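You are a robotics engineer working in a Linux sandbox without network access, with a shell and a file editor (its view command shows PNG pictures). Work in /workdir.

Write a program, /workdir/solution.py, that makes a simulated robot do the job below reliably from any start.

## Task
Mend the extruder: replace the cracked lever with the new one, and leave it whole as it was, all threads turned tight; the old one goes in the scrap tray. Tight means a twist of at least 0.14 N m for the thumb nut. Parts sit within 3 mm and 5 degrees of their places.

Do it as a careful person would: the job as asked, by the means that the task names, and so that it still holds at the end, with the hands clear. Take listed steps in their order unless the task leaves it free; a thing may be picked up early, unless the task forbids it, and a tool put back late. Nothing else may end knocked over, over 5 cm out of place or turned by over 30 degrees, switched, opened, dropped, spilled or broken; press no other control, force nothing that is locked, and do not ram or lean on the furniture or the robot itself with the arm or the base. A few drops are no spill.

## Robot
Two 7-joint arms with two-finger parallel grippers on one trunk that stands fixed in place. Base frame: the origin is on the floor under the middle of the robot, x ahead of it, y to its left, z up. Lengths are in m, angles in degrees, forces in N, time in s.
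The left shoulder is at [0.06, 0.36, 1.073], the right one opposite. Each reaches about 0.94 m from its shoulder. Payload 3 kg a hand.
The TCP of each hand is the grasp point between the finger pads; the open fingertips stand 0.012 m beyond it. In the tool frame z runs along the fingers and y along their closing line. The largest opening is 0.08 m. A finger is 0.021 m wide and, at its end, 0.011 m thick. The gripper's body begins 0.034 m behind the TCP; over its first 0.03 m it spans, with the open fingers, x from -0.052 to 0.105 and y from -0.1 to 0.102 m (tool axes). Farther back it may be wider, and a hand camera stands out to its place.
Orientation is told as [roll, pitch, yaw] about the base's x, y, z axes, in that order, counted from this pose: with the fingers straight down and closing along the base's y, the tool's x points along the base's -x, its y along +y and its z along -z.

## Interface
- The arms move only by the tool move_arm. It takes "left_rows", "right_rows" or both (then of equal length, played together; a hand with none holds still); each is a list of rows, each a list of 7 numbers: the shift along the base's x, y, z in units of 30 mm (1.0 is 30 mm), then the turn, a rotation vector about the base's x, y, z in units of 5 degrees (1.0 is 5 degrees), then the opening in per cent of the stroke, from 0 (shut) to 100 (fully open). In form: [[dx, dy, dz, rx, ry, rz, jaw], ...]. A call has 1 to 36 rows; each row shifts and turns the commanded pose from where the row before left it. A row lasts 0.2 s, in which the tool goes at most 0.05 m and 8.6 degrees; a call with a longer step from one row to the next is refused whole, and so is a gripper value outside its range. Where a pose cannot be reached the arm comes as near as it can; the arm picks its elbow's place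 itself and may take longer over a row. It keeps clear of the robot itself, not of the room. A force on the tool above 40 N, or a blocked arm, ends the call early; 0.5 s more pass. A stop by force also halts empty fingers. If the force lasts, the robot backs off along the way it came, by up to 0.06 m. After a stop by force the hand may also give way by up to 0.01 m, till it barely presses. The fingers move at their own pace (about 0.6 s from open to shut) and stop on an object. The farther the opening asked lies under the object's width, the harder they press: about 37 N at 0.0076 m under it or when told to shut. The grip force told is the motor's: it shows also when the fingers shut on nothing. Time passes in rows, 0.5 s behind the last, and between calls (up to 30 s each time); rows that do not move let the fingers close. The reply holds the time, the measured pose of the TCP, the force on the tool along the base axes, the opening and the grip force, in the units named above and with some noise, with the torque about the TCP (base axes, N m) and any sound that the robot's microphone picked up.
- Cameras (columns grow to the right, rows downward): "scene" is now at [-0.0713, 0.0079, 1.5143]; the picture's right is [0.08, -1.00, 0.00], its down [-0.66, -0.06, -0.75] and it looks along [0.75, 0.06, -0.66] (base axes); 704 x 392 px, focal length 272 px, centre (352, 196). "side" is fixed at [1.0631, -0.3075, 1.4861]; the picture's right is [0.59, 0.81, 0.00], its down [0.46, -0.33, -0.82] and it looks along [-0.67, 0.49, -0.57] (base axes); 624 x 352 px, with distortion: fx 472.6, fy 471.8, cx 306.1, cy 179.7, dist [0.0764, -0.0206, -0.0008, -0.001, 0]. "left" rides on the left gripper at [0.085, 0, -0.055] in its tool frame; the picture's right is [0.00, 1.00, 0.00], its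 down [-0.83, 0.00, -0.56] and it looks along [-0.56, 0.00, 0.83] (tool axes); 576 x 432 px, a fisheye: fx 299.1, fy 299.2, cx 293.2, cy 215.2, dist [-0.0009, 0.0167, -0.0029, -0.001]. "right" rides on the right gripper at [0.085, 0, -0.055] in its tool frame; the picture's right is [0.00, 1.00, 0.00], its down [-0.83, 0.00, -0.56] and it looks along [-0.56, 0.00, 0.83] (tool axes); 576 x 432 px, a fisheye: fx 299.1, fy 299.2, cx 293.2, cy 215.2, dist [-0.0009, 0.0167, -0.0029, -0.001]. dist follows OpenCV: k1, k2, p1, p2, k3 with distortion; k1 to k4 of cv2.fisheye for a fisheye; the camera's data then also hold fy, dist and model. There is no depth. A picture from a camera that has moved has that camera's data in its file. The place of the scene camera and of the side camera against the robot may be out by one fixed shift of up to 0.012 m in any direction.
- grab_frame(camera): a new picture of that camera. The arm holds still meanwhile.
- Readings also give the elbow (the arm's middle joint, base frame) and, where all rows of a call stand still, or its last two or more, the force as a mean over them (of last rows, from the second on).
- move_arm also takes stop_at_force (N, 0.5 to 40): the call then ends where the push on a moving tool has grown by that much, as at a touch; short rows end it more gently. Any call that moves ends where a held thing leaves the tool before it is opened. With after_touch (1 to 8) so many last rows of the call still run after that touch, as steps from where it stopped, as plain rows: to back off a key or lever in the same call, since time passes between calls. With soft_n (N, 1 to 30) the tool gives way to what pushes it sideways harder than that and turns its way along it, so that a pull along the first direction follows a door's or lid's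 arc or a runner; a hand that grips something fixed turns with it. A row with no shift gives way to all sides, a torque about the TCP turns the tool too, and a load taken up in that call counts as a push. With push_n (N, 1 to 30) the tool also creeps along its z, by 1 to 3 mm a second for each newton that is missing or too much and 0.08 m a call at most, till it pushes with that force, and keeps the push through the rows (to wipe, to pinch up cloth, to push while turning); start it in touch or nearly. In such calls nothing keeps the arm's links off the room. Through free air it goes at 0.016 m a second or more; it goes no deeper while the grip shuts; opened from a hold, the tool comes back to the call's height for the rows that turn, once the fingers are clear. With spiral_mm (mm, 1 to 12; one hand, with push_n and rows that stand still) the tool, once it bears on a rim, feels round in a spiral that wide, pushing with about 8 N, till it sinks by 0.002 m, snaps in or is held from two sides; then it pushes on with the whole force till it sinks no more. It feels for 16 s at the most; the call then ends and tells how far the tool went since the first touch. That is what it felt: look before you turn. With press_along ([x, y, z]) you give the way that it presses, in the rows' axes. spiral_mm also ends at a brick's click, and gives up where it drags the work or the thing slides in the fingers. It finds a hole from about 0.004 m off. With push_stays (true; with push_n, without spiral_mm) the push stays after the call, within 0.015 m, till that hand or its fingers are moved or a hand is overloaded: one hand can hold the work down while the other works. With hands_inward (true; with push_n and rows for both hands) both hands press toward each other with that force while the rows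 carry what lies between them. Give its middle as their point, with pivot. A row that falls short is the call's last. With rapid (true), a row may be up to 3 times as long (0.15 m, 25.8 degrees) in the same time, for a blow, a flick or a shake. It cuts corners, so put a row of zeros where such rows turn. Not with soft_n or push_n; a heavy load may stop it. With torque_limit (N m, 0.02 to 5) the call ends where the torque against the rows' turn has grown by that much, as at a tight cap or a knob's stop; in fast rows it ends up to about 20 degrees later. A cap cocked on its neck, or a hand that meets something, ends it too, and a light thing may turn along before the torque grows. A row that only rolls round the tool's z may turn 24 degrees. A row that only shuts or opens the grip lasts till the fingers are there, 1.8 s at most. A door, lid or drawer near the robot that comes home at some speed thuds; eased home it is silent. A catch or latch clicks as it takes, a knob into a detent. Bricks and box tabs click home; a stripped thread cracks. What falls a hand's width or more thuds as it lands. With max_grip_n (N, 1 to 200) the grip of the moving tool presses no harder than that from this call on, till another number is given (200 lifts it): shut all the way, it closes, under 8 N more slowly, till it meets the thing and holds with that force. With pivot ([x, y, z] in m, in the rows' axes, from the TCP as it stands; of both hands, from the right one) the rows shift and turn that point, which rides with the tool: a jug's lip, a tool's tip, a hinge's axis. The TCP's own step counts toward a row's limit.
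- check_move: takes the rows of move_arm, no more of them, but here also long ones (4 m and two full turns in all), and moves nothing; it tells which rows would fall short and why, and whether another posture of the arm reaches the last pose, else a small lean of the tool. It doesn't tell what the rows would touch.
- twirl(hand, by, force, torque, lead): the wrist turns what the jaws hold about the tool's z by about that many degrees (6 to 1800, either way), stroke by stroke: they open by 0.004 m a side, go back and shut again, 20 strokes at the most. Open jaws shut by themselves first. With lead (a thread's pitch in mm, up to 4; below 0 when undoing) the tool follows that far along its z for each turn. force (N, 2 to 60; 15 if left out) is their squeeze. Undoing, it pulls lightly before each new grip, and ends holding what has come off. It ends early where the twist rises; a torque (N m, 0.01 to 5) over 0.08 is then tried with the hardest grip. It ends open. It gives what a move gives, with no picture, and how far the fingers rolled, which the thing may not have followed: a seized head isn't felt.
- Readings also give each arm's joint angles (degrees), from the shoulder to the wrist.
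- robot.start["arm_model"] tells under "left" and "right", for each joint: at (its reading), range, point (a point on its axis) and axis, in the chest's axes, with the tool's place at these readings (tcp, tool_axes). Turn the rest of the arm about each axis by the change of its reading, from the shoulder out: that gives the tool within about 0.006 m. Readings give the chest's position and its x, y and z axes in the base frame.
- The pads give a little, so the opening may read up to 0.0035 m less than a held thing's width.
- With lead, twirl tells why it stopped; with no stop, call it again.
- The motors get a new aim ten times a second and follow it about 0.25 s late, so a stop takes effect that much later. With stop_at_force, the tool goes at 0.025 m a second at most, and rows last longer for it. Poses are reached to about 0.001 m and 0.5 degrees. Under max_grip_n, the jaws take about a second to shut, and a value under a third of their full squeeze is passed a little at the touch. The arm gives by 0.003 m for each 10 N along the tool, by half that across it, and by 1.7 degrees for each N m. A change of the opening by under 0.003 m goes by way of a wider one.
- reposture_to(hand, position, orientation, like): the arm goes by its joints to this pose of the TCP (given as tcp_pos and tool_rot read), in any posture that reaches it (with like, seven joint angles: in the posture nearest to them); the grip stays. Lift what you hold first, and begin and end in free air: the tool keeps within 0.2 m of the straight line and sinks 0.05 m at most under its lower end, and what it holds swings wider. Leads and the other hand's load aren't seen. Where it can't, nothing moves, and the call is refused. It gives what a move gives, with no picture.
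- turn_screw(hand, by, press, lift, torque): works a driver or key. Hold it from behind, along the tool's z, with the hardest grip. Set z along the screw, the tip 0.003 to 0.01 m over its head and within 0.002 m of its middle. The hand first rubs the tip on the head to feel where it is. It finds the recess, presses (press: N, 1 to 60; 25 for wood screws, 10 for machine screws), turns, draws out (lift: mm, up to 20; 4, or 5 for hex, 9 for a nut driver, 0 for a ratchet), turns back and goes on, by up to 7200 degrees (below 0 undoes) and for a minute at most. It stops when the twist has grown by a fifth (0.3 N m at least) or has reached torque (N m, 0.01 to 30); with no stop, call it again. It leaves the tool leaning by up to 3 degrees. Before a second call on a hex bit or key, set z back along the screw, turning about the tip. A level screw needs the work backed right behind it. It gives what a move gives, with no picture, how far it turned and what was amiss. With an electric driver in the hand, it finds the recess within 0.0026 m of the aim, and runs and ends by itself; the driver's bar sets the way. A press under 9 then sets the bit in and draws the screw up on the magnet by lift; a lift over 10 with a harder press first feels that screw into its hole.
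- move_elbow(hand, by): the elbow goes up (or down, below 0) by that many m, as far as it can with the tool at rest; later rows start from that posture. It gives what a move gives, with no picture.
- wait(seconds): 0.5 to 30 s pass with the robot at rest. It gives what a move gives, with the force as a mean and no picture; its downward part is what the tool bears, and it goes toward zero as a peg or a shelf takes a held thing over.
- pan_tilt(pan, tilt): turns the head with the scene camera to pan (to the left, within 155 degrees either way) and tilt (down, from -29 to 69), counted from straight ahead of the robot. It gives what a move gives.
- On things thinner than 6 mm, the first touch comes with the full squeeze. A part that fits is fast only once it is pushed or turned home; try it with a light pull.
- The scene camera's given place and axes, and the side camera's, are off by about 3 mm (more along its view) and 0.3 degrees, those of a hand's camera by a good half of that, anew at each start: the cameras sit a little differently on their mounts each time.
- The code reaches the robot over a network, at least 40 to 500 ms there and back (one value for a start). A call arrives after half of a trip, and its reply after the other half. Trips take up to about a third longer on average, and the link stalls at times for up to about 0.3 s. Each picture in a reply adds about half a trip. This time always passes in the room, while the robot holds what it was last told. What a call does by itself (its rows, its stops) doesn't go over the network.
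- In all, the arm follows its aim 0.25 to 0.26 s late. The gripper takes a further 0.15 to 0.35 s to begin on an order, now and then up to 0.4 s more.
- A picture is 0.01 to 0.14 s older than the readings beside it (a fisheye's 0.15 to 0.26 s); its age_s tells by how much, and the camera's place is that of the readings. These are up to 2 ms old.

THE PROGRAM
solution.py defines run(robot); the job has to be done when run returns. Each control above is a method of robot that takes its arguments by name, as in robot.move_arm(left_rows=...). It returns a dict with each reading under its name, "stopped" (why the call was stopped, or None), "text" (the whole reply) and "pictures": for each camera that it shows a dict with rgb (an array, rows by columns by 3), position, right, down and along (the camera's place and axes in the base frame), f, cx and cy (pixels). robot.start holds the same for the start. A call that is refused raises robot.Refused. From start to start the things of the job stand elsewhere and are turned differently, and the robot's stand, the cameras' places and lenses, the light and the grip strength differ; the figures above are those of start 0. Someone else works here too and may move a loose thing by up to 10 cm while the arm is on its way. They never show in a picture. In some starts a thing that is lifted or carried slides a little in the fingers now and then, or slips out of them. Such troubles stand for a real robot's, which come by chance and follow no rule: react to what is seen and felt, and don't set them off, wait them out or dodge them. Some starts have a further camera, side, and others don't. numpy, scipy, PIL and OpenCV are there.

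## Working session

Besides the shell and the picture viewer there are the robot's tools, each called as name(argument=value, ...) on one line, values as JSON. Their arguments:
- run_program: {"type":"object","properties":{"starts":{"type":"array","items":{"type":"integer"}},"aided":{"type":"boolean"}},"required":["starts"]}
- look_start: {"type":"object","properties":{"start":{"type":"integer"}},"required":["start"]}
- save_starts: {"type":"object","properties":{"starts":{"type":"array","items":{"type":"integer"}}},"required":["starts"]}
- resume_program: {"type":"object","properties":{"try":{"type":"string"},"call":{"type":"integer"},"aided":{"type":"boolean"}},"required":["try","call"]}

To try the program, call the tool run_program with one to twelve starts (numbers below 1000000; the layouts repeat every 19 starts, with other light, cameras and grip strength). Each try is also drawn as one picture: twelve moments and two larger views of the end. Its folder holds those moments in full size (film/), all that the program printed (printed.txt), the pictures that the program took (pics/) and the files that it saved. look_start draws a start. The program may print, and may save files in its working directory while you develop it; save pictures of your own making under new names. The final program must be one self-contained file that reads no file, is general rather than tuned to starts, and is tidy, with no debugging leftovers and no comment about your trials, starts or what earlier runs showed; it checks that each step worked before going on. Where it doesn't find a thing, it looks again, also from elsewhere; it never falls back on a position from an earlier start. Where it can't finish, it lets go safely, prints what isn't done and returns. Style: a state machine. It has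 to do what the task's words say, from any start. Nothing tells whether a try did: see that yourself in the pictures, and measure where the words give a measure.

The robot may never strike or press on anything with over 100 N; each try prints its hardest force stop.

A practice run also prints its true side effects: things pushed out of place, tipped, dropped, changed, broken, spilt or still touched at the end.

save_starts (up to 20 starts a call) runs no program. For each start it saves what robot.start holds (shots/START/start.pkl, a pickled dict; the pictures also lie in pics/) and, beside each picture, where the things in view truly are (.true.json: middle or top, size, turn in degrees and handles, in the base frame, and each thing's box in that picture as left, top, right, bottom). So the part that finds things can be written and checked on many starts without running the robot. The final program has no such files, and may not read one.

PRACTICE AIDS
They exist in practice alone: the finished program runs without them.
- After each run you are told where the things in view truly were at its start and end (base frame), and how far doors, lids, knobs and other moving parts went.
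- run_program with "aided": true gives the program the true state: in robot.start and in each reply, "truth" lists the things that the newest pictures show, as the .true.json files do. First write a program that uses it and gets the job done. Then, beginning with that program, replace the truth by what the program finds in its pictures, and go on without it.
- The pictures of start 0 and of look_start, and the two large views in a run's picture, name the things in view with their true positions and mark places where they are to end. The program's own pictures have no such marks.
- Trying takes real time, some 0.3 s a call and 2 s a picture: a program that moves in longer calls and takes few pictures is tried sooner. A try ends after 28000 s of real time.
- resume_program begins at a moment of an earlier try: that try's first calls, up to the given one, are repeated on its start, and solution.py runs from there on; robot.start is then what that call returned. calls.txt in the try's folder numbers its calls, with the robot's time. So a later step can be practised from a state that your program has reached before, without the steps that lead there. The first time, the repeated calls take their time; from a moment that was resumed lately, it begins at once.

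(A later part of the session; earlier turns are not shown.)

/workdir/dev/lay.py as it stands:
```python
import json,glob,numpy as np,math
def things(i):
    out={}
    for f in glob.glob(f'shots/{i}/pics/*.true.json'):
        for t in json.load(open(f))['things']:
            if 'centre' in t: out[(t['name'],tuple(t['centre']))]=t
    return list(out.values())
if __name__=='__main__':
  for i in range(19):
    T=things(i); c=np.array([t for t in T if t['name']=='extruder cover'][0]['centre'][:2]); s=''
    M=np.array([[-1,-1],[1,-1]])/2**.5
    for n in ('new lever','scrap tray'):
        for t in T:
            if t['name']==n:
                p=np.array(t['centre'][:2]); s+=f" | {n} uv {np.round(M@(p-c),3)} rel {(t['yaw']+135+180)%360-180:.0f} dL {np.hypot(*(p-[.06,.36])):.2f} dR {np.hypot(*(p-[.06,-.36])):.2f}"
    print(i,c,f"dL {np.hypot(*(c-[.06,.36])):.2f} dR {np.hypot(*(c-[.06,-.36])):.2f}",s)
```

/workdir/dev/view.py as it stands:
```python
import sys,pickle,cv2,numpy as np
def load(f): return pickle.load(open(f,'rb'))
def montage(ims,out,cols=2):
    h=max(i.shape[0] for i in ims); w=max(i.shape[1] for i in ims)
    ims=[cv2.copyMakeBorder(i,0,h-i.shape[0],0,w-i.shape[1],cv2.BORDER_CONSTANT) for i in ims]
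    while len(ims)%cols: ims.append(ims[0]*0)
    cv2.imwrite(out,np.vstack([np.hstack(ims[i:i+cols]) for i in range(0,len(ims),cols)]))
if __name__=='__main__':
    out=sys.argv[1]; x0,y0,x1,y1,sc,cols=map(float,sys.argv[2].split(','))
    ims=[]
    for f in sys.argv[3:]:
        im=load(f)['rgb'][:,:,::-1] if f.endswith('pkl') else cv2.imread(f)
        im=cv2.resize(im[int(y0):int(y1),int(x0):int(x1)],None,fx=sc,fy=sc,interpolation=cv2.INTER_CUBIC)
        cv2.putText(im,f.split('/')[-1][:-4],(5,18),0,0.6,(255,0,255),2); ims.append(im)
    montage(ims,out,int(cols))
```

```bash
cd /workdir; cat src/70_job.py; cat dev/hooks.py dev/slip.py dev/ed.py
```

```text
# ---------------------------------------------------------------------------
# The job, as a state machine
# ---------------------------------------------------------------------------

class State(enum.Enum):
    FIND_EXTRUDER = "find the extruder"
    SURVEY = "look over the bench"
    UNDO_NUTS = "undo the thumb nuts"
    LIFT_COVER = "lift off the cover"
    SCRAP_OLD_LEVER = "put the cracked lever in the scrap tray"
    FIT_NEW_LEVER = "fit the new lever"
    FIT_COVER = "refit the cover"
    FIT_NUTS = "tighten the thumb nuts"
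    INSPECT = "inspect the work"
    RECOVER = "recover"
    WITHDRAW = "withdraw"
    DONE = "done"


MOST_SETBACKS, MOST_STEPS = 12, 60
NUT_LEAN, DIRECT_ENOUGH = 10, 4.5


class Job:
    """Each state does one checked step and names the next state, which may be itself."""

    def __init__(self, robot):
        self.robot, self.worker = robot, Worker(robot)
        self.bench = self.resumed = self.part = None
        self.setbacks, self.steps = collections.Counter(), collections.Counter()
        self.inspected = False

    def run(self):
        state = State.FIND_EXTRUDER
        while state is not State.DONE:
            self.steps[state] += 1
            try:
                following = getattr(self, state.name.lower())()
            except (Setback, self.robot.Refused) as setback:
                print(f"Setback ({state.value}): {setback}")
                self.setbacks[state] += 1
                self.worker.failures[self.worker.arm, self.part] += 0.5
                following = State.WITHDRAW if state is State.WITHDRAW else State.RECOVER
                if state is not State.RECOVER:
                    self.resumed = state
            if self.setbacks[following] >= MOST_SETBACKS or self.steps[following] >= MOST_STEPS:
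                following = State.DONE if following is State.WITHDRAW else State.WITHDRAW
            if following is not state:
                print(following.value.capitalize())
            state = following
        self.report()

    # -- States ---------------------------------------------------------------

    def find_extruder(self):
        worker = self.worker
        for picture in self.first_pictures():
            place, quality, _ = extruder_in(picture)
            if quality > 0.7:
                self.bench = worker.bench = Bench(place)
                top = raised(place, TRAVEL_HEIGHT) @ FINGERS_DOWN
                worker.use(min(worker.arms, key=lambda arm: arm.posture(top)[1] + worker.failures[arm, None] / 5))
                return State.SURVEY
        raise Setback("the extruder is nowhere to be seen")

    def survey(self):
        self.worker.survey()
        return State.UNDO_NUTS

    def undo_nuts(self):
        nuts = sorted((nut for nut in self.bench.nuts if not self.bench.is_aside(nut)),
                      key=lambda nut: (not nut.arm, bool(nut.seat)))
        if not nuts:
            return State.LIFT_COVER
        self.part = nut = nuts[0]
        if nut.seat:
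            self.worker.unscrew(nut)
        else:
            self.set_aside(nut, self.over_studs(NUT_SEATS[:1]), NUT_LEAN)
        return State.UNDO_NUTS

    def lift_cover(self):
        self.part = cover = self.bench.cover
        if self.bench.is_aside(cover):
            return State.SCRAP_OLD_LEVER
        self.set_aside(cover, [(0, self.bench.seat_place(COVER_SEAT))])
        return State.LIFT_COVER

    def scrap_old_lever(self):
        bench, worker = self.bench, self.worker
        self.part = lever = bench.old_lever
        if bench.in_tray(lever):
            return State.INSPECT if bench.new_lever.seat else State.FIT_NEW_LEVER
        if self.is_known(bench.tray) and self.is_known(lever):
            place = self.bring_towards(lever, bench.places_in_tray())
            picture = place is not None and worker.hover(lever, place, 0.035)
            planned = bench.tray.place
            if picture and worker.sight(bench.tray, picture) and apart(planned, bench.tray.place) < 4 * MM \
                    and angle_between(planned, bench.tray.place) < 5:
                worker.put(lever, bench.tray.place @ inverse(planned) @ place)
        return State.SCRAP_OLD_LEVER

    def fit_new_lever(self):
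        return State.FIT_COVER if self.fit(self.bench.new_lever, LEVER_SEAT) else State.FIT_NEW_LEVER

    def fit_cover(self):
        return State.FIT_NUTS if self.fit(self.bench.cover, COVER_SEAT) else State.FIT_COVER

    def fit_nuts(self):
        bench, worker = self.bench, self.worker
        nuts = sorted((nut for nut in bench.nuts if not nut.tight), key=lambda nut: (not nut.arm, not nut.lost, not nut.seat))
        if not nuts:
            return State.INSPECT
        self.part = nut = nuts[0]
        if nut.seat:
            worker.tighten(nut)
        elif self.is_known(nut):
            seat = next(seat for seat in NUT_SEATS if not bench.in_seat(seat))
            place = self.bring_towards(nut, self.over_studs([seat]), NUT_LEAN)
            if place is not None and worker.hover(nut, place, 0):
                worker.start_thread(nut, seat)
        return State.FIT_NUTS

    def inspect(self):
        bench, worker = self.bench, self.worker
        self.part = None
        for part in (bench.tray, bench.old_lever):
            if not part.lost:
                picture = worker.view_by_any_arm(bench.tray.centre, (0.03, 0, 0.13))
                part.lost = not (picture and worker.sight(part, picture))
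        if not bench.in_tray(bench.old_lever):
            return State.SCRAP_OLD_LEVER
        top = apply(bench.extruder, (0, 0, 0.07))
        pictures = worker.views_round(top, (0.02, 0, 0.06), 2)
        for part in (bench.cover, *bench.nuts):
            if not (pictures and worker.sits(part, pictures)):
                raise Setback(f"the {part.name} is not seen in its seat")
        self.inspected = True
        return State.WITHDRAW

    def recover(self):
        """Notes what has left the fingers and gets the hand into free air."""
        worker = self.worker
        part = worker.load
        if part and not worker.arm.holds(part.width):
            part.lose()
        elif part and worker.arm.is_held_back() and worker.arm.holds(part.width):
            worker.let_go(part, part.place, self.bench.seat_at(part, part.place))
        if worker.arm and worker.bench and not worker.load:
            if worker.arm.opening == 0:
                worker.arm.set_fingers(worker.arm.gap + RELEASE)
            worker.rise()
        return self.resumed

    def withdraw(self):
        worker = self.worker
        if worker.load and worker.arm.holds(worker.load.width) and self.steps[State.WITHDRAW] < 6:
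            self.set_aside(worker.load, None)
            return State.WITHDRAW
        worker.rise()
        if worker.arm:
            worker.arm.park()
        return State.DONE

    # -- Steps that several states share --------------------------------------

    def first_pictures(self):
        """The pictures that there are at the start, then new ones from places in front of the robot."""
        if not self.setbacks[State.FIND_EXTRUDER]:
            yield from (Picture(self.robot.start["pictures"][arm.side], arm) for arm in self.worker.arms)
        self.bench = self.worker.bench = None
        for arm in self.worker.arms:
            self.worker.use(arm)
            for x, y, yaw in ((0.42, -0.25, 0), (0.55, -0.3, 0), (0.45, -0.1, 30), (0.45, -0.1, -40)):
                arm.go(flat(*arm.shoulder + (x, y * arm.sense, 0.14), yaw * arm.sense) @ FINGERS_DOWN)
                yield arm.look()

    def is_known(self, part):
        """True if the part's place is known; else it is looked for."""
        if part.lost:
            self.worker.hunt(part)
            return False
        return True

    def over_studs(self, seats):
        return [(0, self.bench.seat_place(seat) @ flat(0, 0, 0.02, yaw)) for seat in seats for yaw in range(0, 360, 36)]

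    def planner(self, part):
        return Planner(self.bench, part, self.worker.arm_costs(part))

    def carry_out(self, part, move):
        """Takes the part or, if it is in the hand, sets it down as planned."""
        if move is None:
            self.right(part)
        elif not part.arm:
            self.worker.take(part, move)
        elif self.worker.hover(part, move.place, 0.025):
            self.worker.put(part, move.place)

    def right(self, part):
        """One step for a part that lies the wrong way up or too close to something for the fingers."""
        worker, planner = self.worker, self.planner(part)
        give, take = planner.hand_over(worker.arms) or (None, None)
        drag = None if give or part.arm or part.seat else planner.drag()
        if drag:
            worker.drag(part, *drag)
        elif not give:
            raise Setback(f"there is no way to move the {part.name}")
        elif not part.arm:
            worker.use(take.arm)
            worker.take(part, give)
        elif worker.hover(part, give.place, 0):
            worker.hand_over(part, take)

    def set_aside(self, part, goals, most_lean=50):
        """One step of moving a part to a free place, if possible one from which it can go on to a goal."""
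        if self.is_known(part):
            planner = self.planner(part)
            move = planner.stopover(goals, most_lean)[1] if goals else None
            self.carry_out(part, move or planner.direct(self.bench.free_places(part, planner.arms))[1])

    def bring_towards(self, part, goals, most_lean=50):
        """One step towards a goal. Gives the goal once the part is in the hand and can go right there."""
        planner = self.planner(part)
        cost, move = planner.direct(goals, most_lean=most_lean)
        if part.arm and move:
            return move.place
        if cost > DIRECT_ENOUGH:
            detour, stopover = planner.stopover(goals, most_lean)
            move = stopover if detour < cost else move
        if move:
            self.carry_out(part, move)
        else:
            self.set_aside(part, None)
        return None

    def fit(self, part, seat):
        """One step of fitting a part. True once it sits."""
        self.part = part
        if not part.seat and self.is_known(part):
            place = self.bring_towards(part, [(0, self.bench.seat_place(seat))])
            if place is not None and self.worker.hover(part, place, part.entry + 0.012):
                self.worker.insert(part, seat)
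        return bool(part.seat)

    def report(self):
        bench = self.bench
        undone = [state.value for state, done in (
            (State.SCRAP_OLD_LEVER, bench and bench.in_tray(bench.old_lever)),
            (State.FIT_NEW_LEVER, bench and bench.new_lever.seat),
            (State.FIT_COVER, bench and bench.new_lever.seat and bench.cover.seat),
            (State.FIT_NUTS, bench and all(nut.tight for nut in bench.nuts)),
            (State.INSPECT, self.inspected)) if not done]
        print("Not done: " + "; ".join(undone) if undone else "The extruder is mended.")


def run(robot):
    Job(robot).run()


# ===== practice-only logging =====
import pickle as _pickle, sys as _sys, time as _time
np.set_printoptions(precision=2, suppress=True, linewidth=200)
_trace = open('trace.txt', 'w') if __name__ != '__main__' else None
_print = print
def _say(*a):
    _print(*a, file=_trace); _trace.flush()
def print(*a):
    _say(*a)
    if _sys._getframe(1).f_code.co_name in ('run', 'report') and not str(a[0])[:1] == '#' and str(a[0]).startswith(('Setback', 'Not', 'The ', 'TIME')) and not a[0].endswith('inj'): _print(str(a[0])[:110])
_NAMES = ('thumb nut', 'extruder cover', 'new lever', 'cracked lever', 'scrap tray')
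def _six(T): return np.r_[T[:3, 3] * 1000, Rotation.from_matrix(T[:3, :3]).as_rotvec(degrees=True)]
def _stack(skip=2, n=3):
    f, out = _sys._getframe(skip), []
    while f and len(out) < n:
        if f.f_code.co_name not in ('play', '<listcomp>', '<genexpr>', 'call', '<lambda>', 'fitted', 'follow', '_slipping', 'best_first', '_hunt_once'): out.append(f.f_code.co_name)
        f = f.f_back
    return '<'.join(out)
class _Cap(BaseException): pass
class _Proxy:
    def __init__(s, robot, record=True):
        s.robot, s.start, s.Refused, s.n, s.truth = robot, robot.start, robot.Refused, 0, {}
        s.side = 'left'; s.file = open('log.pkl', 'wb') if record else None
        s.save(('start', None, robot.start))
    def save(s, entry):
        if s.file:
            name, k, r = entry
            if isinstance(r, dict) and r.get('pictures'):
                r = dict(r); r['pictures'] = {c: {**p, 'rgb': cv2.imencode('.png', np.ascontiguousarray(p['rgb']))[1]} for c, p in r['pictures'].items()}
            _pickle.dump((name, k, r), s.file); s.file.flush()
    def __getattr__(s, name):
        def call(**k):
            s.n += 1
            try: r = getattr(s.robot, name)(**k)
            except s.Refused as e:
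                s.save((name, k, 'REFUSED ' + str(e))); print(f'#{s.n} REFUSED', name, _stack(), e); raise
            s.save((name, k, r))
            if r.get('time_s', 0) > 2200: raise _Cap()
            side = k.get('hand') or k.get('camera') or ('left' if 'left_rows' in k else 'right' if 'right_rows' in k else getattr(s, 'side', 'left'))
            s.side = side
            o = f'#{s.n} {r.get("time_s", "")} {side[0].upper()} {_stack()}'
            if name == 'move_arm':
                rows = np.array(k[side + '_rows']); o += f' n{len(rows)} d{rows[:, :3].sum(0) * 30} r{rows[:, 5].sum() * 5:.0f}'
            if side + '_tcp_pos' in r and (name != 'wait' or 'twist' in o):
                g = lambda q: r.get(side + '_' + q)
                o += f' | {np.array(g("tcp_pos")) * 1000} {g("tool_rot")} F{g("mean force") or g("wrist_force")} T{g("torque")[2]} g{g("finger_gap") * 1000:.1f}/{g("gripper_force"):.0f} j3 {g("joint angles")[2]:.0f} j7 {g("joint angles")[6]:.0f}'
            if r.get('stopped'): o += ' STOP ' + r['stopped'][:110]
            o += ''.join(' !' + l[:200] for l in r.get('text', '').split('\n') if 'reach' in l or 'sound' in l or 'heard' in l)
            for t in r.get('truth') or []:
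                if t['name'] in _NAMES and 'centre' in t:
                    v = (tuple(t['centre']), t['yaw'], t['tilt']); key = (t['name'], v)
                    if key not in s.truth and (name == 'grab_frame' or r.get('stopped')): o += f'\n      TRUE {t["name"]} {v}'; s.truth[key] = 1
            if name != 'wait' or 'twist' in o: print(o)
            return r
        return call
_fit, _calibrate, _direct, _stop = fit, calibrate, Planner.direct, Planner.stopover
def fit(pictures, shape, guess, scene, spread, axes=None, reaches=(8, 4, 2, 2)):
    F = _fit(pictures, shape, guess, scene, spread, axes, reaches); place, q, ev = F; who = _stack()
    if not who.startswith(('extruder_in', 'candidates', 'suspects')):
        A = flat(*apply(guess, middle_of(shape))) if axes is None else axes
        print(f'   fit {who} {shape[0].colour} q {q:.2f} e {ev:.1f} at {apply(place, middle_of(shape)) * 1000} yaw {yaw_of(place):.1f} lean {lean_of(place):.1f} moved {_six(inverse(A) @ place @ inverse(guess) @ A)}')
    return F
def calibrate(arm, pictures, shape, guess, spread):
    F = _calibrate(arm, pictures, shape, guess, spread); place, q, _ = F
    print(f'   calibrated {arm.side} q {q:.2f} mount {_six(arm.mount)} extruder {_six(place)} from {_six(guess)}'); return F
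def _told(f):
    def g(self, *a, **k):
        t = _time.process_time(); c, m = f(self, *a, **k)
        if _sys._getframe(1).f_code.co_name != 'stopover':
            if m: T = inverse(m.grip.held); l, y = lean_and_yaw(T)
            print(f'   plan {f.__name__} {self.part.name} {_time.process_time() - t:.1f}s cost {c:.1f}', m and f'{m.arm.side} grip {T[:3, 3] * 1000} lean {l} yaw {y:.0f} -> uv {apply(inverse(self.bench.extruder) @ m.place, self.part.middle) * 1000} {wrap(yaw_of(m.place) - yaw_of(self.bench.extruder)):.0f}')
        return c, m
    return g
Planner.direct, Planner.stopover = _told(_direct), _told(_stop)
_run = run
def run(robot):
    try: _run(_Proxy(robot))
    except _Cap: print('TIME CAP')
    for _ in range(1): print('.')

# ===== practice-only: lets go of the load now and then, to test the recovery =====
import random as _random
_RATE, _MOST = 0.45, 6
_job_init = Job.__init__
def _init(self, robot):
    global _JOB; _JOB = self; _job_init(self, robot); _random.seed(str(robot.start['left_tcp_pos']) + str(robot.start['pictures']['left']['rgb'].sum()))
Job.__init__ = _init
_follow, _count = Arm.follow, [0]
def _slipping(self, poses, **options):
    part = _JOB.worker.load
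    if _sys._getframe(1).f_code.co_name == 'carry' and _count[0] < _MOST and _random.random() < _RATE:
        _count[0] += 1
        high = [i for i, T in enumerate(poses) if (T @ part.held)[2, 3] > _JOB.bench.level + 0.05]
        k = _random.choice(high or [0]); poses = list(poses) + [poses[-1]] * 5
        if k > 30: self.play(poses[:k - 9]); poses = poses[k - 10:]; k = 10
        rows = [np.r_[(e - s)[:3, 3] / ROW_SHIFT, turn_between(s, e) / ROW_TURN, 0 if i < k - 1 else 100 * (part.width + 0.001) / STROKE].tolist() for i, (s, e) in enumerate(zip(poses[:k + 4], poses[1:k + 5]))]
        at = poses[k + 1] @ part.held; uv = apply(inverse(_JOB.bench.extruder) @ at, part.middle) * 1000
        _print(f'DROP #{self.robot.n + 1} {part.name} uv {uv.round()}'); _say(f'DROP {part.name} uv {uv.round()}')
        self.reply = self.robot.move_arm(**{self.side + '_rows': rows})
        self.shift(np.zeros(3))
        if not _JOB.worker.holds(part.width): raise Setback('inj')
        raise Setback('injected, but still held')
    return _follow(self, poses, **options)
Arm.follow = _slipping
MOST_SETBACKS = 7
_hunt = Worker.hunt
def _hunt_once(self, part):
    try: _hunt(self, part)
    except Setback as e:
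        if 'nowhere' in str(e): _print('NOT FOUND', part.name); raise _Cap()
        raise
    uv = apply(inverse(self.bench.extruder) @ part.place, part.middle) * 1000
    _print(f'  found #{self.arm.robot.n} uv {uv.round()} lean {lean_of(part.place):.0f}', part.seat or '')
Worker.hunt = _hunt_once
def sub(f,a,b,n=1):
    import glob
    f=f if '/' in f else glob.glob(f'/workdir/src/{f}*')[0]
    s=open(f).read(); assert s.count(a)>=1,(f,a); assert n==0 or s.count(a)==1,('many',f,a); open(f,'w').write(s.replace(a,b))
def between(f,a,b,new):
    import glob
    f=f if '/' in f else glob.glob(f'/workdir/src/{f}*')[0]
    s=open(f).read(); i=s.index(a); j=s.index(b,i) if b else len(s); open(f,'w').write(s[:i]+new+s[j:])
```

```bash
cd /workdir; cat dev/t26.py dev/t8.py dev/lib.py dev/twists.py; ls runs | tail -30; du -sh runs
```

```text
# offline plans for badly fallen parts
import sys; sys.argv=sys.argv[:1]
exec(open('dev/t8.py').read().split("if __name__")[0])
def gs(g): T=inverse(g.held); return f'{(T[:3,3]*1000).round()} z{T[:3,2].round(2)} x{T[:3,0].round(1)}'
def case(i,which,c,yaw,roll,others=()):
    b,arms=setup(i); part=dict(nut=b.nuts[0],cover=b.cover,old=b.old_lever,new=b.new_lever)[which]
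    for q in (*b.nuts,b.cover,b.old_lever): q.lose()
    part.lies_at(flat(*c,yaw)@pose(turn=(roll,0,0))@flat(*-part.middle))
    P=Planner(b,part,{a:0 for a in arms}); t=time.time(); print(i,which,roll)
    goals=b.places_in_tray() if which=='old' else b.free_places(part,arms)
    cost,m=P.direct(goals); print('  direct',m and (round(cost,1),m.arm.side,gs(m.grip),lean_of(m.place).__round__()),'%.1fs'%(time.time()-t)); t=time.time()
    if m: return
    h=P.hand_over(arms); print('  hand over %.1fs'%(time.time()-t)); t=time.time()
    for m in h or (): T=m.place@inverse(m.grip.held); print('     ',m.arm.side,gs(m.grip),'at',T[:3,3],'z',T[:3,2].round(2),np.round(m.arm.posture(T),2))
    if not h:
        d=P.drag(); print('  drag %.1fs'%(time.time()-t),d and (d[0].side,d[1][:3,3],lean_and_yaw(d[1]),d[2]))
case(3,'cover',(.741,.109,.9057),-22,163.4); case(6,'cover',(.681,-.105,.9125),-147,170); case(10,'cover',(.725,-.02,.919),-133,212); case(9,'cover',(.802,.029,.9057),-133,163.4)
case(8,'nut',(.524,.015,.9094),93,90); case(7,'old',(.584,.059,.9127),174,-90); case(9,'new',(.67,.111,.9095),-22,-90); case(9,'new',(.60,.12,.906),70,180)
exec(open('dev/lib.py').read())
import time
from lay import things
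class R: pass
def setup(i):
    s=pickle.load(open(f'shots/{i}/start.pkl','rb')); r=R(); r.start=s; T={t['name']:t for t in things(i)}
    c=T['extruder cover']['centre']; b=Bench(flat(c[0],c[1],0.9,-135))
    t=T['new lever']; b.new_lever.lies_at(flat(*t['centre'][:2],0.9,t['yaw'])@lying(NEW_LEVER,0))
    t=T.get('scrap tray',{'centre':[0.617,-0.061],'yaw':-132}); b.tray.lies_at(flat(*t['centre'][:2],0.9,t['yaw']))
    rows,cols=np.indices(b.seen.shape); uv=apply(inverse(b.extruder),b.map.point(cols,rows))
    b.seen[:]=1; b.bare[:]=(uv[...,1]>-0.11)&(uv[...,1]<0.17)&(uv[...,0]<0.2)
    return b,[Arm(r,'left'),Arm(r,'right')]
def show(b,c,m):
    if m is None: return 'NONE'
    t=inverse(m.grip.held) if m.grip.tool is None else m.grip.tool; l,y=lean_and_yaw(t); return f'{c:.1f} {m.arm.side} at {(t[:3,3]*1000).round(0)} lean {l.round(0)} yaw {y:.0f} -> {(apply(inverse(b.extruder),m.place[:3,3])*1000).round(0)[:2]} {wrap(yaw_of(m.place)+135):.0f}'
if __name__=='__main__':
  for i in (map(int,sys.argv[1:]) if sys.argv[1:] else range(19)):
    b,arms=setup(i); t=time.time(); print('start',i)
    A={a:0 for a in arms}
    for p in (*b.nuts,b.cover):
        seat=b.seat_place(p.seat); goals=[(0,seat@flat(0,0,0,y)) for y in range(0,360,36 if p.period==36 else 360)]
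        if p.period==36:
            p.arm=min(arms,key=lambda a:a.posture(seat@FINGERS_DOWN)[1]); p.held=inverse(flat(0,0,0.014)@FINGERS_DOWN); p.width=0.0195
        c,m=Planner(b,p,A).stopover(goals if p.period!=36 else [(0,raised(g,0.02)) for _,g in goals]); print('   ',p.name,show(b,c,m),f'{time.time()-t:.1f}s')
        if m: p.lies_at(m.place)
    for p,goals in ((b.old_lever,b.places_in_tray()),(b.new_lever,[(0,b.seat_place(LEVER_SEAT))])):
        P=Planner(b,p,A); c,m=P.direct(goals); print('   ',p.name,show(b,c,m),f'{time.time()-t:.1f}s')
        if c>4: c2,m2=P.stopover(goals); print('      via',show(b,c2,m2),f'{time.time()-t:.1f}s')
        p.lies_at(goals[0][1])
import glob,pickle,sys,os
sys.path.insert(0,'/workdir/dev')
for f in sorted(glob.glob('/workdir/src/*.py')):
    exec(compile(open(f).read(),f,'exec'))
from view import load,montage
np.set_printoptions(precision=3,suppress=True,linewidth=170)
class FakeArm:
    def __init__(s): s.mount=np.eye(4); s.woods=[]
CAM_IN_TOOL=np.eye(4); CAM_IN_TOOL[:3]=np.c_[[0,1,0],[-0.8268,0,-0.5625],[-0.5625,0,0.8268],[0.085,0,-0.055]]
CAM_IN_TOOL[:3,:3]=Rotation.from_matrix(CAM_IN_TOOL[:3,:3]).as_matrix()
def pic(f,arm):
    d=load(f); T=np.eye(4); T[:3,:3]=d['R']; T[:3,3]=d['tcp']; arm.tool=T; arm.gap=d.get('gap',0.08)
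    p=Picture(d,arm); p.name=os.path.basename(f)[:-4]; return p
def draw(p,items,scene,reach=3,sc=3,crop=True):
    im=cv2.resize(p.rgb[:,:,::-1].astype(np.uint8),None,fx=sc,fy=sc,interpolation=cv2.INTER_CUBIC); allp=[]
    def px(r): return (p.pixels(r)+0.5)*sc-0.5
    for shape,place in items:
        for piece,h,pts,rays,ac in visible_edges(p,shape,place,scene):
            for q in px(rays): cv2.circle(im,tuple(np.round(q*4).astype(int)),4,(255,0,0),-1,cv2.LINE_AA,2); allp.append(q)
        ed=measure_edges(p,shape,place,scene,reach); pts,pl=ed[:2]; v=inverse(p.camera)@place
        r=unit(apply(v,pts)); m=misses(v,ed)
        for q,e in zip(px(r-(m*PIXEL)[:,None]*pl),m): cv2.circle(im,tuple(np.round(q*4).astype(int)),4,(255,0,255) if abs(e)<1 else (0,0,255),-1,cv2.LINE_AA,2)
    if crop and allp:
        a=np.maximum(np.min(allp,0)-15*sc,0).astype(int); b=(np.max(allp,0)+15*sc).astype(int); im=im[a[1]:b[1],a[0]:b[0]].copy()
    cv2.putText(im,getattr(p,'name',''),(5,18),0,0.6,(255,0,255),2)
    return im
def rect(p,place,z,x0,x1,y0,y1,res=0.125):
    u,v=np.meshgrid(np.arange(x0,x1,res),np.arange(y1,y0,-res))
    return p.sample(p.rgb,apply(inverse(p.camera)@place,np.stack([u,v,u*0+z],-1)*MM))
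def gridded(im,x0,x1,y0,y1,res=0.125,step=5,tag=''):
    im=np.ascontiguousarray(np.clip(im,0,255).astype(np.uint8)[:,:,::-1])
    for x in range(int(math.ceil(x0/step))*step,int(x1),step):
        for y in range(int(math.ceil(y0/step))*step,int(y1),step):
            cv2.drawMarker(im,(int(round((x-x0)/res)),int(round((y1-y)/res))),(255,0,255),cv2.MARKER_CROSS,5 if x%10 or y%10 else 9,1)
            if x==int(math.ceil(x0/step))*step and y%10==0: cv2.putText(im,str(y),(0,int((y1-y)/res)-3),0,0.45,(255,255,0),1)
        if x%10==0: cv2.putText(im,str(x),(int((x-x0)/res)-8,12),0,0.45,(255,255,0),1)
    cv2.putText(im,tag,(30,32),0,0.6,(255,0,255),2)
    return im
def run8():
    arm=FakeArm(); arm.mount=pose(np.array([0.68,1.58,-0.36])*MM,[0.07,-0.063,0.065]); E=flat(0.6664,0.0834,0.9,-135)@flat(0.00022,-0.00034,0.0002,-0.1)
    return arm,E,lambda *ns:[pic(glob.glob(f'runs/008_start0/g_{n:02d}*.pkl')[0],arm) for n in ns]

def stats(P,items,scene):
    S=collections.defaultdict(list)
    for p in P:
        for k,(s,pl) in enumerate(items):
            for j,piece in enumerate(s):
                ed=measure_edges(p,[piece],pl,scene,3); a=ed.points; v=inverse(p.camera)@pl; m=misses(v,ed)
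                for q,e,d in zip(a,m,np.linalg.norm(apply(v,a),axis=1)):
                    h=[i for i,(x,y,r) in enumerate(piece.holes) if abs(np.hypot(q[0]-x,q[1]-y)-r)<1e-5]
                    S[(k,j,'hole%d'%h[0] if h else 'top' if q[2]>piece.z1-1e-6 else 'bot' if q[2]<piece.z0+1e-6 else 'vert')].append((e,e*PIXEL*d*1000))
    for k in sorted(S): print('  ',k,len(S[k]),'px %.2f +- %.2f  mm %.2f'%(np.median(S[k],0)[0],np.std(S[k],0)[0],np.median(S[k],0)[1]))
def six(T): return np.r_[T[:3,3]*1000,Rotation.from_matrix(T[:3,:3]).as_rotvec(degrees=True)].round(2)

import re
class Log:
    """log.pkl of a run: .entries[n] = (name, kwargs, reply); .pic(n) Picture with calibrated mount; .truth(n)"""
    def __init__(s, folder):
        folder=sorted(glob.glob(f'/workdir/runs/{folder}*'))[0]; s.folder=folder
        s.entries=[]; f=open(folder+'/log.pkl','rb')
        try:
            while True: s.entries.append(pickle.load(f))
        except Exception: pass
        s.mount={}; s.E=None; s.woods={}
        for l in open(folder+('/trace.txt' if os.path.exists(folder+'/trace.txt') else '/printed.txt')):
            m=re.match(r'\s+calibrated (\w+) q \S+ mount \[(.*?)\] extruder \[(.*?)\]',l)
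            if m:
                a,b=(np.array(m.group(k).split(),float) for k in (2,3)); s.mount[m.group(1)]=pose(a[:3]*MM,a[3:]); s.E=pose(b[:3]*MM,b[3:])
        s.frames=[n for n,e in enumerate(s.entries) if e[0]=='grab_frame' and isinstance(e[2],dict)]
    def reply(s,n):
        while not (isinstance(s.entries[n][2],dict) and 'left_tcp_pos' in s.entries[n][2]): n-=1
        return s.entries[n][2]
    def pic(s,n):
        side=s.entries[n][1]['camera']; d=dict(s.entries[n][2]['pictures'][side]); d['rgb']=cv2.imdecode(d['rgb'],1)
        a=Arm.__new__(Arm); a.side=side; a.reply=s.reply(n); a.mount=s.mount.get(side,np.eye(4)); a.woods=s.woods.setdefault(side,[])
        p=Picture(d,a); p.name=f'{os.path.basename(s.folder)} #{n}'; return p
    def truth(s,n): return s.entries[n][2].get('truth') or []
import glob,re,sys
for f in sorted(glob.glob(f'/workdir/runs/{sys.argv[1]}*/trace.txt')):
    out=[];cur=[]
    for l in open(f):
        if 'roll<twist_home' in l: cur.append(float(re.search(r' T(-?[\d.]+)',l).group(1)))
        elif cur and l.startswith('#'): out.append(cur); cur=[]
    print(f.split('/')[-2],out)
015_start33
015_start35
015_start36
015_start37
016_start33
017_start33
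018_start38
018_start39
018_start40
018_start42
019_start41
019_start43
019_start44
019_start45
019_start46
019_start47
019_start48
019_start49
020_start50
020_start51
020_start52
020_start53
020_start54
020_start55
020_start56
020_start57
020_start58
020_start59
020_start60
020_start62
2.7G	runs
```

```bash
cd /workdir; sed -i 's/_JOB.worker.holds/_JOB.worker.arm.holds/' dev/slip.py; time python3 dev/t26.py 2>&1 | tail -50; grep -h "DROP\|found #\|Setback\|NOT FOUND" runs/019_start4*/printed.txt | head -0; for d in runs/019*; do echo $d; cat $d/printed.txt | head -30; done
```

```text
/workdir/src/50_bench.py:370: RuntimeWarning: invalid value encountered in multiply
  top = above - UP * min(piece.entry(apply(back, above), -back[None, :3, 2], 4 * MM)[0] for piece in part.shape)
3 cover 163.4
  direct None 1.0s
  hand over 0.4s
      left [-8. 14. -8.] z[0.37 0.   0.93] x[ 0.9  0.  -0.4] at [0.679 0.129 1.064] z [ 0.   -0.86 -0.52] [-87.28   0.55]
      right [-21.  -8.  29.] z[ 0.62  0.23 -0.76] x[ 0.8 -0.2  0.6] at [0.665 0.088 1.076] z [-0.    0.86 -0.52] [-75.47   0.6 ]
6 cover 170
  direct None 0.5s
  hand over 0.3s
      right [-6. 14. -5.] z[0.37 0.   0.93] x[ 0.9  0.  -0.4] at [0.679 0.074 1.064] z [ 0.    0.86 -0.52] [-108.48    0.6 ]
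      left [-21.  -8.  29.] z[ 0.62  0.23 -0.76] x[ 0.8 -0.2  0.6] at [0.693 0.112 1.078] z [-0.   -0.86 -0.52] [-118.84    0.57]
10 cover 212
  direct None 0.3s
  hand over 0.3s
  drag 0.8s ('right', array([ 0.725, -0.02 ,  0.946]), (array([0., 0., 0.]), 90.0), array([-0.03,  0.  ,  0.  ]))
9 cover 163.4
  direct None 0.5s
  hand over 0.4s
      left [ 2.  1. -2.] z[-0.37 -0.26  0.89] x[-0.9  0.1 -0.4] at [0.699 0.164 1.064] z [-0.   -0.87 -0.5 ] [-103.86    0.57]
      right [21. -8. 29.] z[-0.62  0.23 -0.76] x[-0.8 -0.2  0.6] at [0.699 0.129 1.078] z [-0.    0.87 -0.5 ] [-92.65   0.64]
8 nut 90
  direct (np.float64(13.4), 'left', '[ 0.  8. 10.] z[ 0.   -0.87 -0.5 ] x[ 0.   0.5 -0.9]', 35) 1.2s
7 old -90
  direct None 5.6s
  hand over 5.9s
  drag 1.1s ('left', array([0.586, 0.063, 0.935]), (array([-0., 25.,  0.]), -120.00000000000004), array([-0.026,  0.015,  0.   ]))
9 new -90
  direct None 3.9s
  hand over 0.6s
      left [ 77. -10.   6.] z[-0.37  0.93  0.  ] x[-0.9 -0.4  0. ] at [ 0.561 -0.03   1.046] z [ 0.26 -0.71 -0.66] [-178.75    0.45]
      right [17. -3. 16.] z[ 0.37  0.   -0.93] x[-0.9  0.  -0.4] at [ 0.618 -0.052  1.048] z [-0.26  0.71 -0.66] [-175.52    0.56]
9 new 180
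  direct None 4.9s
  hand over 0.5s
      left [77.  0. -4.] z[-0.37  0.    0.93] x[0.9 0.  0.4] at [0.651 0.169 1.095] z [-0.3  -0.81 -0.5 ] [66.46  0.59]
      right [48.  0. 17.] z[-0.62  0.   -0.79] x[-0.8  0.   0.6] at [0.645 0.153 1.064] z [ 0.3   0.81 -0.5 ] [-76.7    0.58]
runs/019_start41
DROP #144 cover uv [-52.  -5.  96.]
  found #162 uv [-174.   34.   16.] lean 17 
Setback (refit the cover): the fingers missed the cover
Setback (refit the cover): the fingers missed the cover
Setback (refit the cover): the fingers missed the cover
Setback (refit the cover): the fingers missed the cover
Setback (refit the cover): the fingers missed the cover
Setback (refit the cover): the fingers missed the cover
Setback (refit the cover): the fingers missed the cover
Not done: refit the cover; tighten the thumb nuts; inspect the work
runs/019_start43
Setback (put the cracked lever in the scrap tray): the cracked lever is not where it was
  found #185 uv [17. 12. 59.] lean 5 
Setback (put the cracked lever in the scrap tray): the cracked lever is not where it was
  found #205 uv [17. 12. 59.] lean 4 
Setback (put the cracked lever in the scrap tray): the cracked lever is not where it was
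  found #225 uv [17. 12. 59.] lean 5 
Setback (put the cracked lever in the scrap tray): the cracked lever is not where it was
  found #245 uv [17. 13. 58.] lean 5 
Setback (put the cracked lever in the scrap tray): the cracked lever is not where it was
  found #265 uv [17. 12. 59.] lean 4 
Setback (put the cracked lever in the scrap tray): the cracked lever is not where it was
  found #285 uv [17. 13. 59.] lean 3 (-20, 15, 54)
Setback (put the cracked lever in the scrap tray): the cracked lever is not where it was
Not done: put the cracked lever in the scrap tray; fit the new lever; refit the cover; tighten the thumb nuts;
runs/019_start44
DROP #127 thumb nut uv [-85. -38.  65.]
  found #148 uv [-87. -38.   5.] lean 1 
DROP #159 cover uv [ 1. -2. 97.]
  found #177 uv [-29.  93.  23.] lean 10 
Setback (refit the cover): the fingers missed the cover
Setback (refit the cover): the fingers missed the cover
Setback (refit the cover): the fingers missed the cover
Setback (refit the cover): the fingers missed the cover
Setback (refit the cover): the fingers missed the cover
Setback (refit the cover): the fingers missed the cover
Setback (refit the cover): the fingers missed the cover
Not done: refit the cover; tighten the thumb nuts; inspect the work
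runs/019_start45
DROP #122 thumb nut uv [-38.  -3. 100.]
  found #143 uv [-126.  -56.    5.] lean 5 
DROP #173 cracked lever uv [49. 13. 82.]
  found #193 uv [75.  9. 12.] lean 90 
Setback (put the cracked lever in the scrap tray): there is no way to move the cracked lever
Setback (put the cracked lever in the scrap tray): there is no way to move the cracked lever
Setback (put the cracked lever in the scrap tray): there is no way to move the cracked lever
Setback (put the cracked lever in the scrap tray): there is no way to move the cracked lever
Setback (put the cracked lever in the scrap tray): there is no way to move the cracked lever
Setback (put the cracked lever in the scrap tray): there is no way to move the cracked lever
Not done: put the cracked lever in the scrap tray; fit the new lever; refit the cover; tighten the thumb nuts;
runs/019_start46
DROP #68 thumb nut uv [ 19. -27. 101.]
  found #86 uv [  3. -23.  79.] lean 2 
DROP #94 thumb nut uv [116. -50.  59.]
  found #115 uv [115. -51.   5.] lean 2 
DROP #234 cover uv [-84. -12.  96.]
  found #252 uv [-92.  -8.  19.] lean 16 
DROP #282 thumb nut uv [-14. -20.  94.]
  found #300 uv [ 11. -25.  79.] lean 6 
Setback (tighten the thumb nuts): stopped in row 4 (left hand): the force on the tool changed by as much as wa
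DROP #367 thumb nut uv [ 30. -16.  99.]
  found #385 uv [ -2. -14.  80.] lean 7 
DROP #395 thumb nut uv [ 65. -35.  90.]
  found #529 uv [-36. 259.  14.] lean 12 
Setback (tighten the thumb nuts): the thumb nut is not where it was
  found #551 uv [-36. 259.  14.] lean 14 
Setback (tighten the thumb nuts): the thumb nut is not where it was
  found #573 uv [-38. 259.  12.] lean 12 
Setback (tighten the thumb nuts): the thumb nut is not where it was
Not done: tighten the thumb nuts; inspect the work
runs/019_start47
DROP #120 thumb nut uv [-40. -33.  94.]
  found #138 uv [ -9. -26.  79.] lean 1 
DROP #148 thumb nut uv [-85. -38.  62.]
  found #169 uv [-87. -38.   6.] lean 2 
DROP #180 cover uv [-33.  -4.  96.]
  found #198 uv [-108.  138.   16.] lean 18 
DROP #243 new lever uv [ 2. 10. 93.]
  found #264 uv [-72. -17.  10.] lean 90 
Setback (fit the new lever): there is no way to move the new lever
Setback (fit the new lever): there is no way to move the new lever
Setback (fit the new lever): there is no way to move the new lever
Setback (fit the new lever): there is no way to move the new lever
Setback (fit the new lever): there is no way to move the new lever
Setback (fit the new lever): there is no way to move the new lever
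Not done: fit the new lever; refit the cover; tighten the thumb nuts; inspect the work
runs/019_start48
DROP #227 cover uv [ 0.  0. 99.]
  found #245 uv [32. 60. 28.] lean 32 
Setback (refit the cover): the fingers missed the cover
Setback (refit the cover): the fingers missed the cover
Setback (refit the cover): the fingers missed the cover
Setback (refit the cover): the fingers missed the cover
Setback (refit the cover): there is no way to move the cover
Setback (refit the cover): there is no way to move the cover
Not done: refit the cover; tighten the thumb nuts; inspect the work
runs/019_start49
DROP #117 thumb nut uv [-57.   1.  94.]
  found #138 uv [-162.  -46.    6.] lean 4 
DROP #148 cover uv [-0. -0. 96.]
  found #168 uv [  2. 108.  16.] lean 17 
DROP #176 cracked lever uv [123.  11.  45.]
  found #197 uv [122.  10.  11.] lean 8 
Setback (refit the cover): the fingers missed the cover
Setback (refit the cover): the fingers missed the cover
Setback (refit the cover): the fingers missed the cover
Setback (refit the cover): the fingers missed the cover
Setback (refit the cover): the fingers missed the cover
Setback (refit the cover): the fingers missed the cover
Setback (refit the cover): the fingers missed the cover
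Not done: refit the cover; tighten the thumb nuts; inspect the work
real	0m29.371s
user	0m27.641s
sys	0m1.095s
```

```bash
cd /workdir; time python3 dev/t8.py 2>&1 | grep -v "thumb nut [0-9]" | cut -c1-130 | head -90
```

```text
start 0
    cover 4.8 left at [ 0. 14. 20.] lean [0. 0. 0.] yaw 0 -> [-198.  -11.] 75 4.3s
    cracked lever 0.4 left at [72.  0. 13.] lean [0. 0. 0.] yaw 0 -> [97. 65.] 3 4.8s
    new lever 0.3 left at [72.  0. 13.] lean [0. 0. 0.] yaw 0 -> [-20.  15.] 0 5.2s
start 1
    cover 3.9 left at [ 0. 14. 20.] lean [0. 0. 0.] yaw 0 -> [-209.  -23.] 75 2.7s
    cracked lever 0.7 left at [72.  0. 13.] lean [0. 0. 0.] yaw 0 -> [ 39. 128.] 7 3.2s
    new lever 0.6 left at [74.  0. 14.] lean [0. 8. 0.] yaw 0 -> [-20.  15.] 0 3.7s
start 2
    cover 6.2 right at [ 1. 14. 21.] lean [ 0. -8.  0.] yaw 180 -> [-130.   79.] -15 2.1s
    cracked lever 1.0 right at [74.  0. 14.] lean [ 0. -8.  0.] yaw 180 -> [ 61. 105.] -34 2.6s
    new lever 1.1 left at [71.  0. 14.] lean [ 0. -8.  0.] yaw 0 -> [-20.  15.] 0 3.1s
start 3
    cover 3.1 left at [ 0. 14. 20.] lean [0. 0. 0.] yaw 0 -> [-209.  -23.] 75 1.9s
    cracked lever 0.3 left at [72.  0. 13.] lean [0. 0. 0.] yaw 0 -> [92. 39.] 35 2.3s
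    new lever 0.2 left at [72.  0. 13.] lean [0. 0. 0.] yaw 0 -> [-20.  15.] 0 2.7s
start 4
    cover 4.6 left at [ 0. 14. 20.] lean [0. 0. 0.] yaw 0 -> [-198.  -11.] 75 2.8s
    cracked lever 0.6 right at [72.  0. 13.] lean [0. 0. 0.] yaw 180 -> [ 43. 124.] -1 3.3s
    new lever 3.9 left at [74.  1. 14.] lean [0. 8. 0.] yaw 30 -> [-20.  15.] 0 4.3s
start 5
    cover 9.4 left at [ 3. 14. 22.] lean [ 0. 15.  0.] yaw 0 -> [-153.  -34.] -15 8.4s
    cracked lever 1.2 right at [72.  0. 13.] lean [0. 0. 0.] yaw 180 -> [ 43. 133.] -7 8.8s
    new lever NONE 10.3s
      via 12.5 left at [ 4.  0. 16.] lean [ 0. 22.  0.] yaw 0 -> [166. -35.] 165 14.7s
start 6
    cover 3.8 left at [ 0. 14. 20.] lean [0. 0. 0.] yaw 0 -> [-198.  -11.] 75 2.1s
    cracked lever 0.6 right at [72.  0. 13.] lean [0. 0. 0.] yaw 180 -> [31. 83.] -3 2.6s
    new lever 0.5 left at [72.  0. 13.] lean [0. 0. 0.] yaw 0 -> [-20.  15.] 0 3.0s
start 7
    cover 3.3 left at [ 0. 14. 20.] lean [0. 0. 0.] yaw 0 -> [-209.  -23.] 75 1.5s
    cracked lever 0.2 left at [72.  0. 13.] lean [0. 0. 0.] yaw 0 -> [107.  44.] -54 1.9s
    new lever 0.5 left at [72.  0. 13.] lean [0. 0. 0.] yaw 0 -> [-20.  15.] 0 2.4s
start 8
    cover 4.8 left at [ 0. 14. 20.] lean [0. 0. 0.] yaw 0 -> [-198.  -11.] 75 3.2s
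    cracked lever 0.4 left at [72.  0. 13.] lean [0. 0. 0.] yaw 0 -> [97. 66.] 3 3.7s
    new lever NONE 16.9s
      via 5.3 right at [39.  0. 13.] lean [0. 0. 0.] yaw 0 -> [145.  -8.] -75 18.9s
start 9
    cover 3.7 left at [ 0. 14. 20.] lean [0. 0. 0.] yaw 0 -> [-198.  -11.] 75 3.1s
    cracked lever 0.5 left at [72.  0. 13.] lean [0. 0. 0.] yaw 0 -> [41. 97.] -8 3.6s
    new lever 9.3 left at [57. -5. 21.] lean [ 10. -17.   0.] yaw 29 -> [-20.  15.] 0 7.4s
      via 7.7 left at [35. -1. 16.] lean [  0. -22.   0.] yaw 15 -> [152. -70.] 75 10.8s
start 10
    cover 8.7 left at [ 0. 14. 20.] lean [0. 0. 0.] yaw 0 -> [-198.  -57.] 165 5.9s
    cracked lever 1.1 right at [72.  0. 13.] lean [0. 0. 0.] yaw 180 -> [ 11. 100.] 7 6.4s
    new lever 1.2 left at [71.  0. 14.] lean [ 0. -8.  0.] yaw 0 -> [-20.  15.] 0 6.8s
start 11
    cover 3.6 left at [ 0. 14. 20.] lean [0. 0. 0.] yaw 0 -> [-232.  -23.] 75 2.8s
    cracked lever 0.2 left at [72.  0. 13.] lean [0. 0. 0.] yaw 0 -> [ 91. -10.] 38 3.4s
    new lever 4.2 left at [76.  1. 16.] lean [-0. 22.  0.] yaw 15 -> [-20.  15.] 0 4.4s
      via 8.1 left at [76.  1. 16.] lean [-0. 22.  0.] yaw 15 -> [-201.   85.] -45 13.4s
start 12
    cover 3.5 left at [ 0. 14. 20.] lean [0. 0. 0.] yaw 0 -> [-255.  -23.] 75 2.1s
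    cracked lever 0.5 left at [72.  0. 13.] lean [0. 0. 0.] yaw 0 -> [ 90. 120.] -4 2.5s
    new lever 1.4 left at [72.  0. 13.] lean [0. 0. 0.] yaw 0 -> [-20.  15.] 0 3.1s
start 13
    cover 6.3 left at [ 0. 14. 20.] lean [0. 0. 0.] yaw 0 -> [-175.  -34.] 165 5.5s
    cracked lever 1.0 right at [72.  0. 13.] lean [0. 0. 0.] yaw 180 -> [94. 73.] 62 6.0s
    new lever 1.5 left at [75.  0. 15.] lean [ 0. 15.  0.] yaw 0 -> [-20.  15.] 0 6.5s
start 14
    cover 4.2 left at [ 0. 14. 20.] lean [0. 0. 0.] yaw 0 -> [-255.  -23.] 75 1.9s
    cracked lever 0.5 left at [72.  0. 13.] lean [0. 0. 0.] yaw 0 -> [ 55. 108.] 18 2.3s
    new lever 0.4 left at [72.  0. 13.] lean [0. 0. 0.] yaw 0 -> [-20.  15.] 0 2.7s
start 15
    cover 3.3 left at [ 0. 14. 20.] lean [0. 0. 0.] yaw 0 -> [-209.  -23.] 75 1.6s
    cracked lever 0.5 left at [72.  0. 13.] lean [0. 0. 0.] yaw 0 -> [109.  82.] 133 2.1s
    new lever 0.1 left at [72.  0. 13.] lean [0. 0. 0.] yaw 0 -> [-20.  15.] 0 2.6s
start 16
    cover 6.7 left at [ 0. 14. 20.] lean [0. 0. 0.] yaw 0 -> [-198.  -34.] 165 3.8s
    cracked lever 0.9 right at [72.  0. 13.] lean [0. 0. 0.] yaw 180 -> [ 99. 100.] 7 4.4s
    new lever 1.7 right at [72.  0. 13.] lean [0. 0. 0.] yaw 0 -> [-20.  15.] 0 5.2s
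start 17
    cover 4.6 left at [ 0. 14. 20.] lean [0. 0. 0.] yaw 0 -> [-198.  -11.] 75 2.7s
    cracked lever 0.6 right at [72.  0. 13.] lean [0. 0. 0.] yaw 180 -> [84. 71.] 11 3.3s
    new lever 4.9 right at [80.  1. 15.] lean [-0. 15.  0.] yaw 15 -> [-20.  15.] 0 4.7s
      via 5.3 right at [79.  0. 17.] lean [ 0. 30.  0.] yaw 0 -> [105. -17.] -45 6.4s
start 18
    cover 2.7 left at [ 0. 14. 20.] lean [0. 0. 0.] yaw 0 -> [-187.   45.] 45 2.0s
    cracked lever 0.2 left at [72.  0. 13.] lean [0. 0. 0.] yaw 0 -> [ 45. 103.] 4 2.4s
    new lever 1.5 left at [68.  0. 16.] lean [  0. -22.   0.] yaw 0 -> [-20.  15.] 0 3.1s
real	2m0.062s
user	1m56.509s
sys	0m1.651s
```

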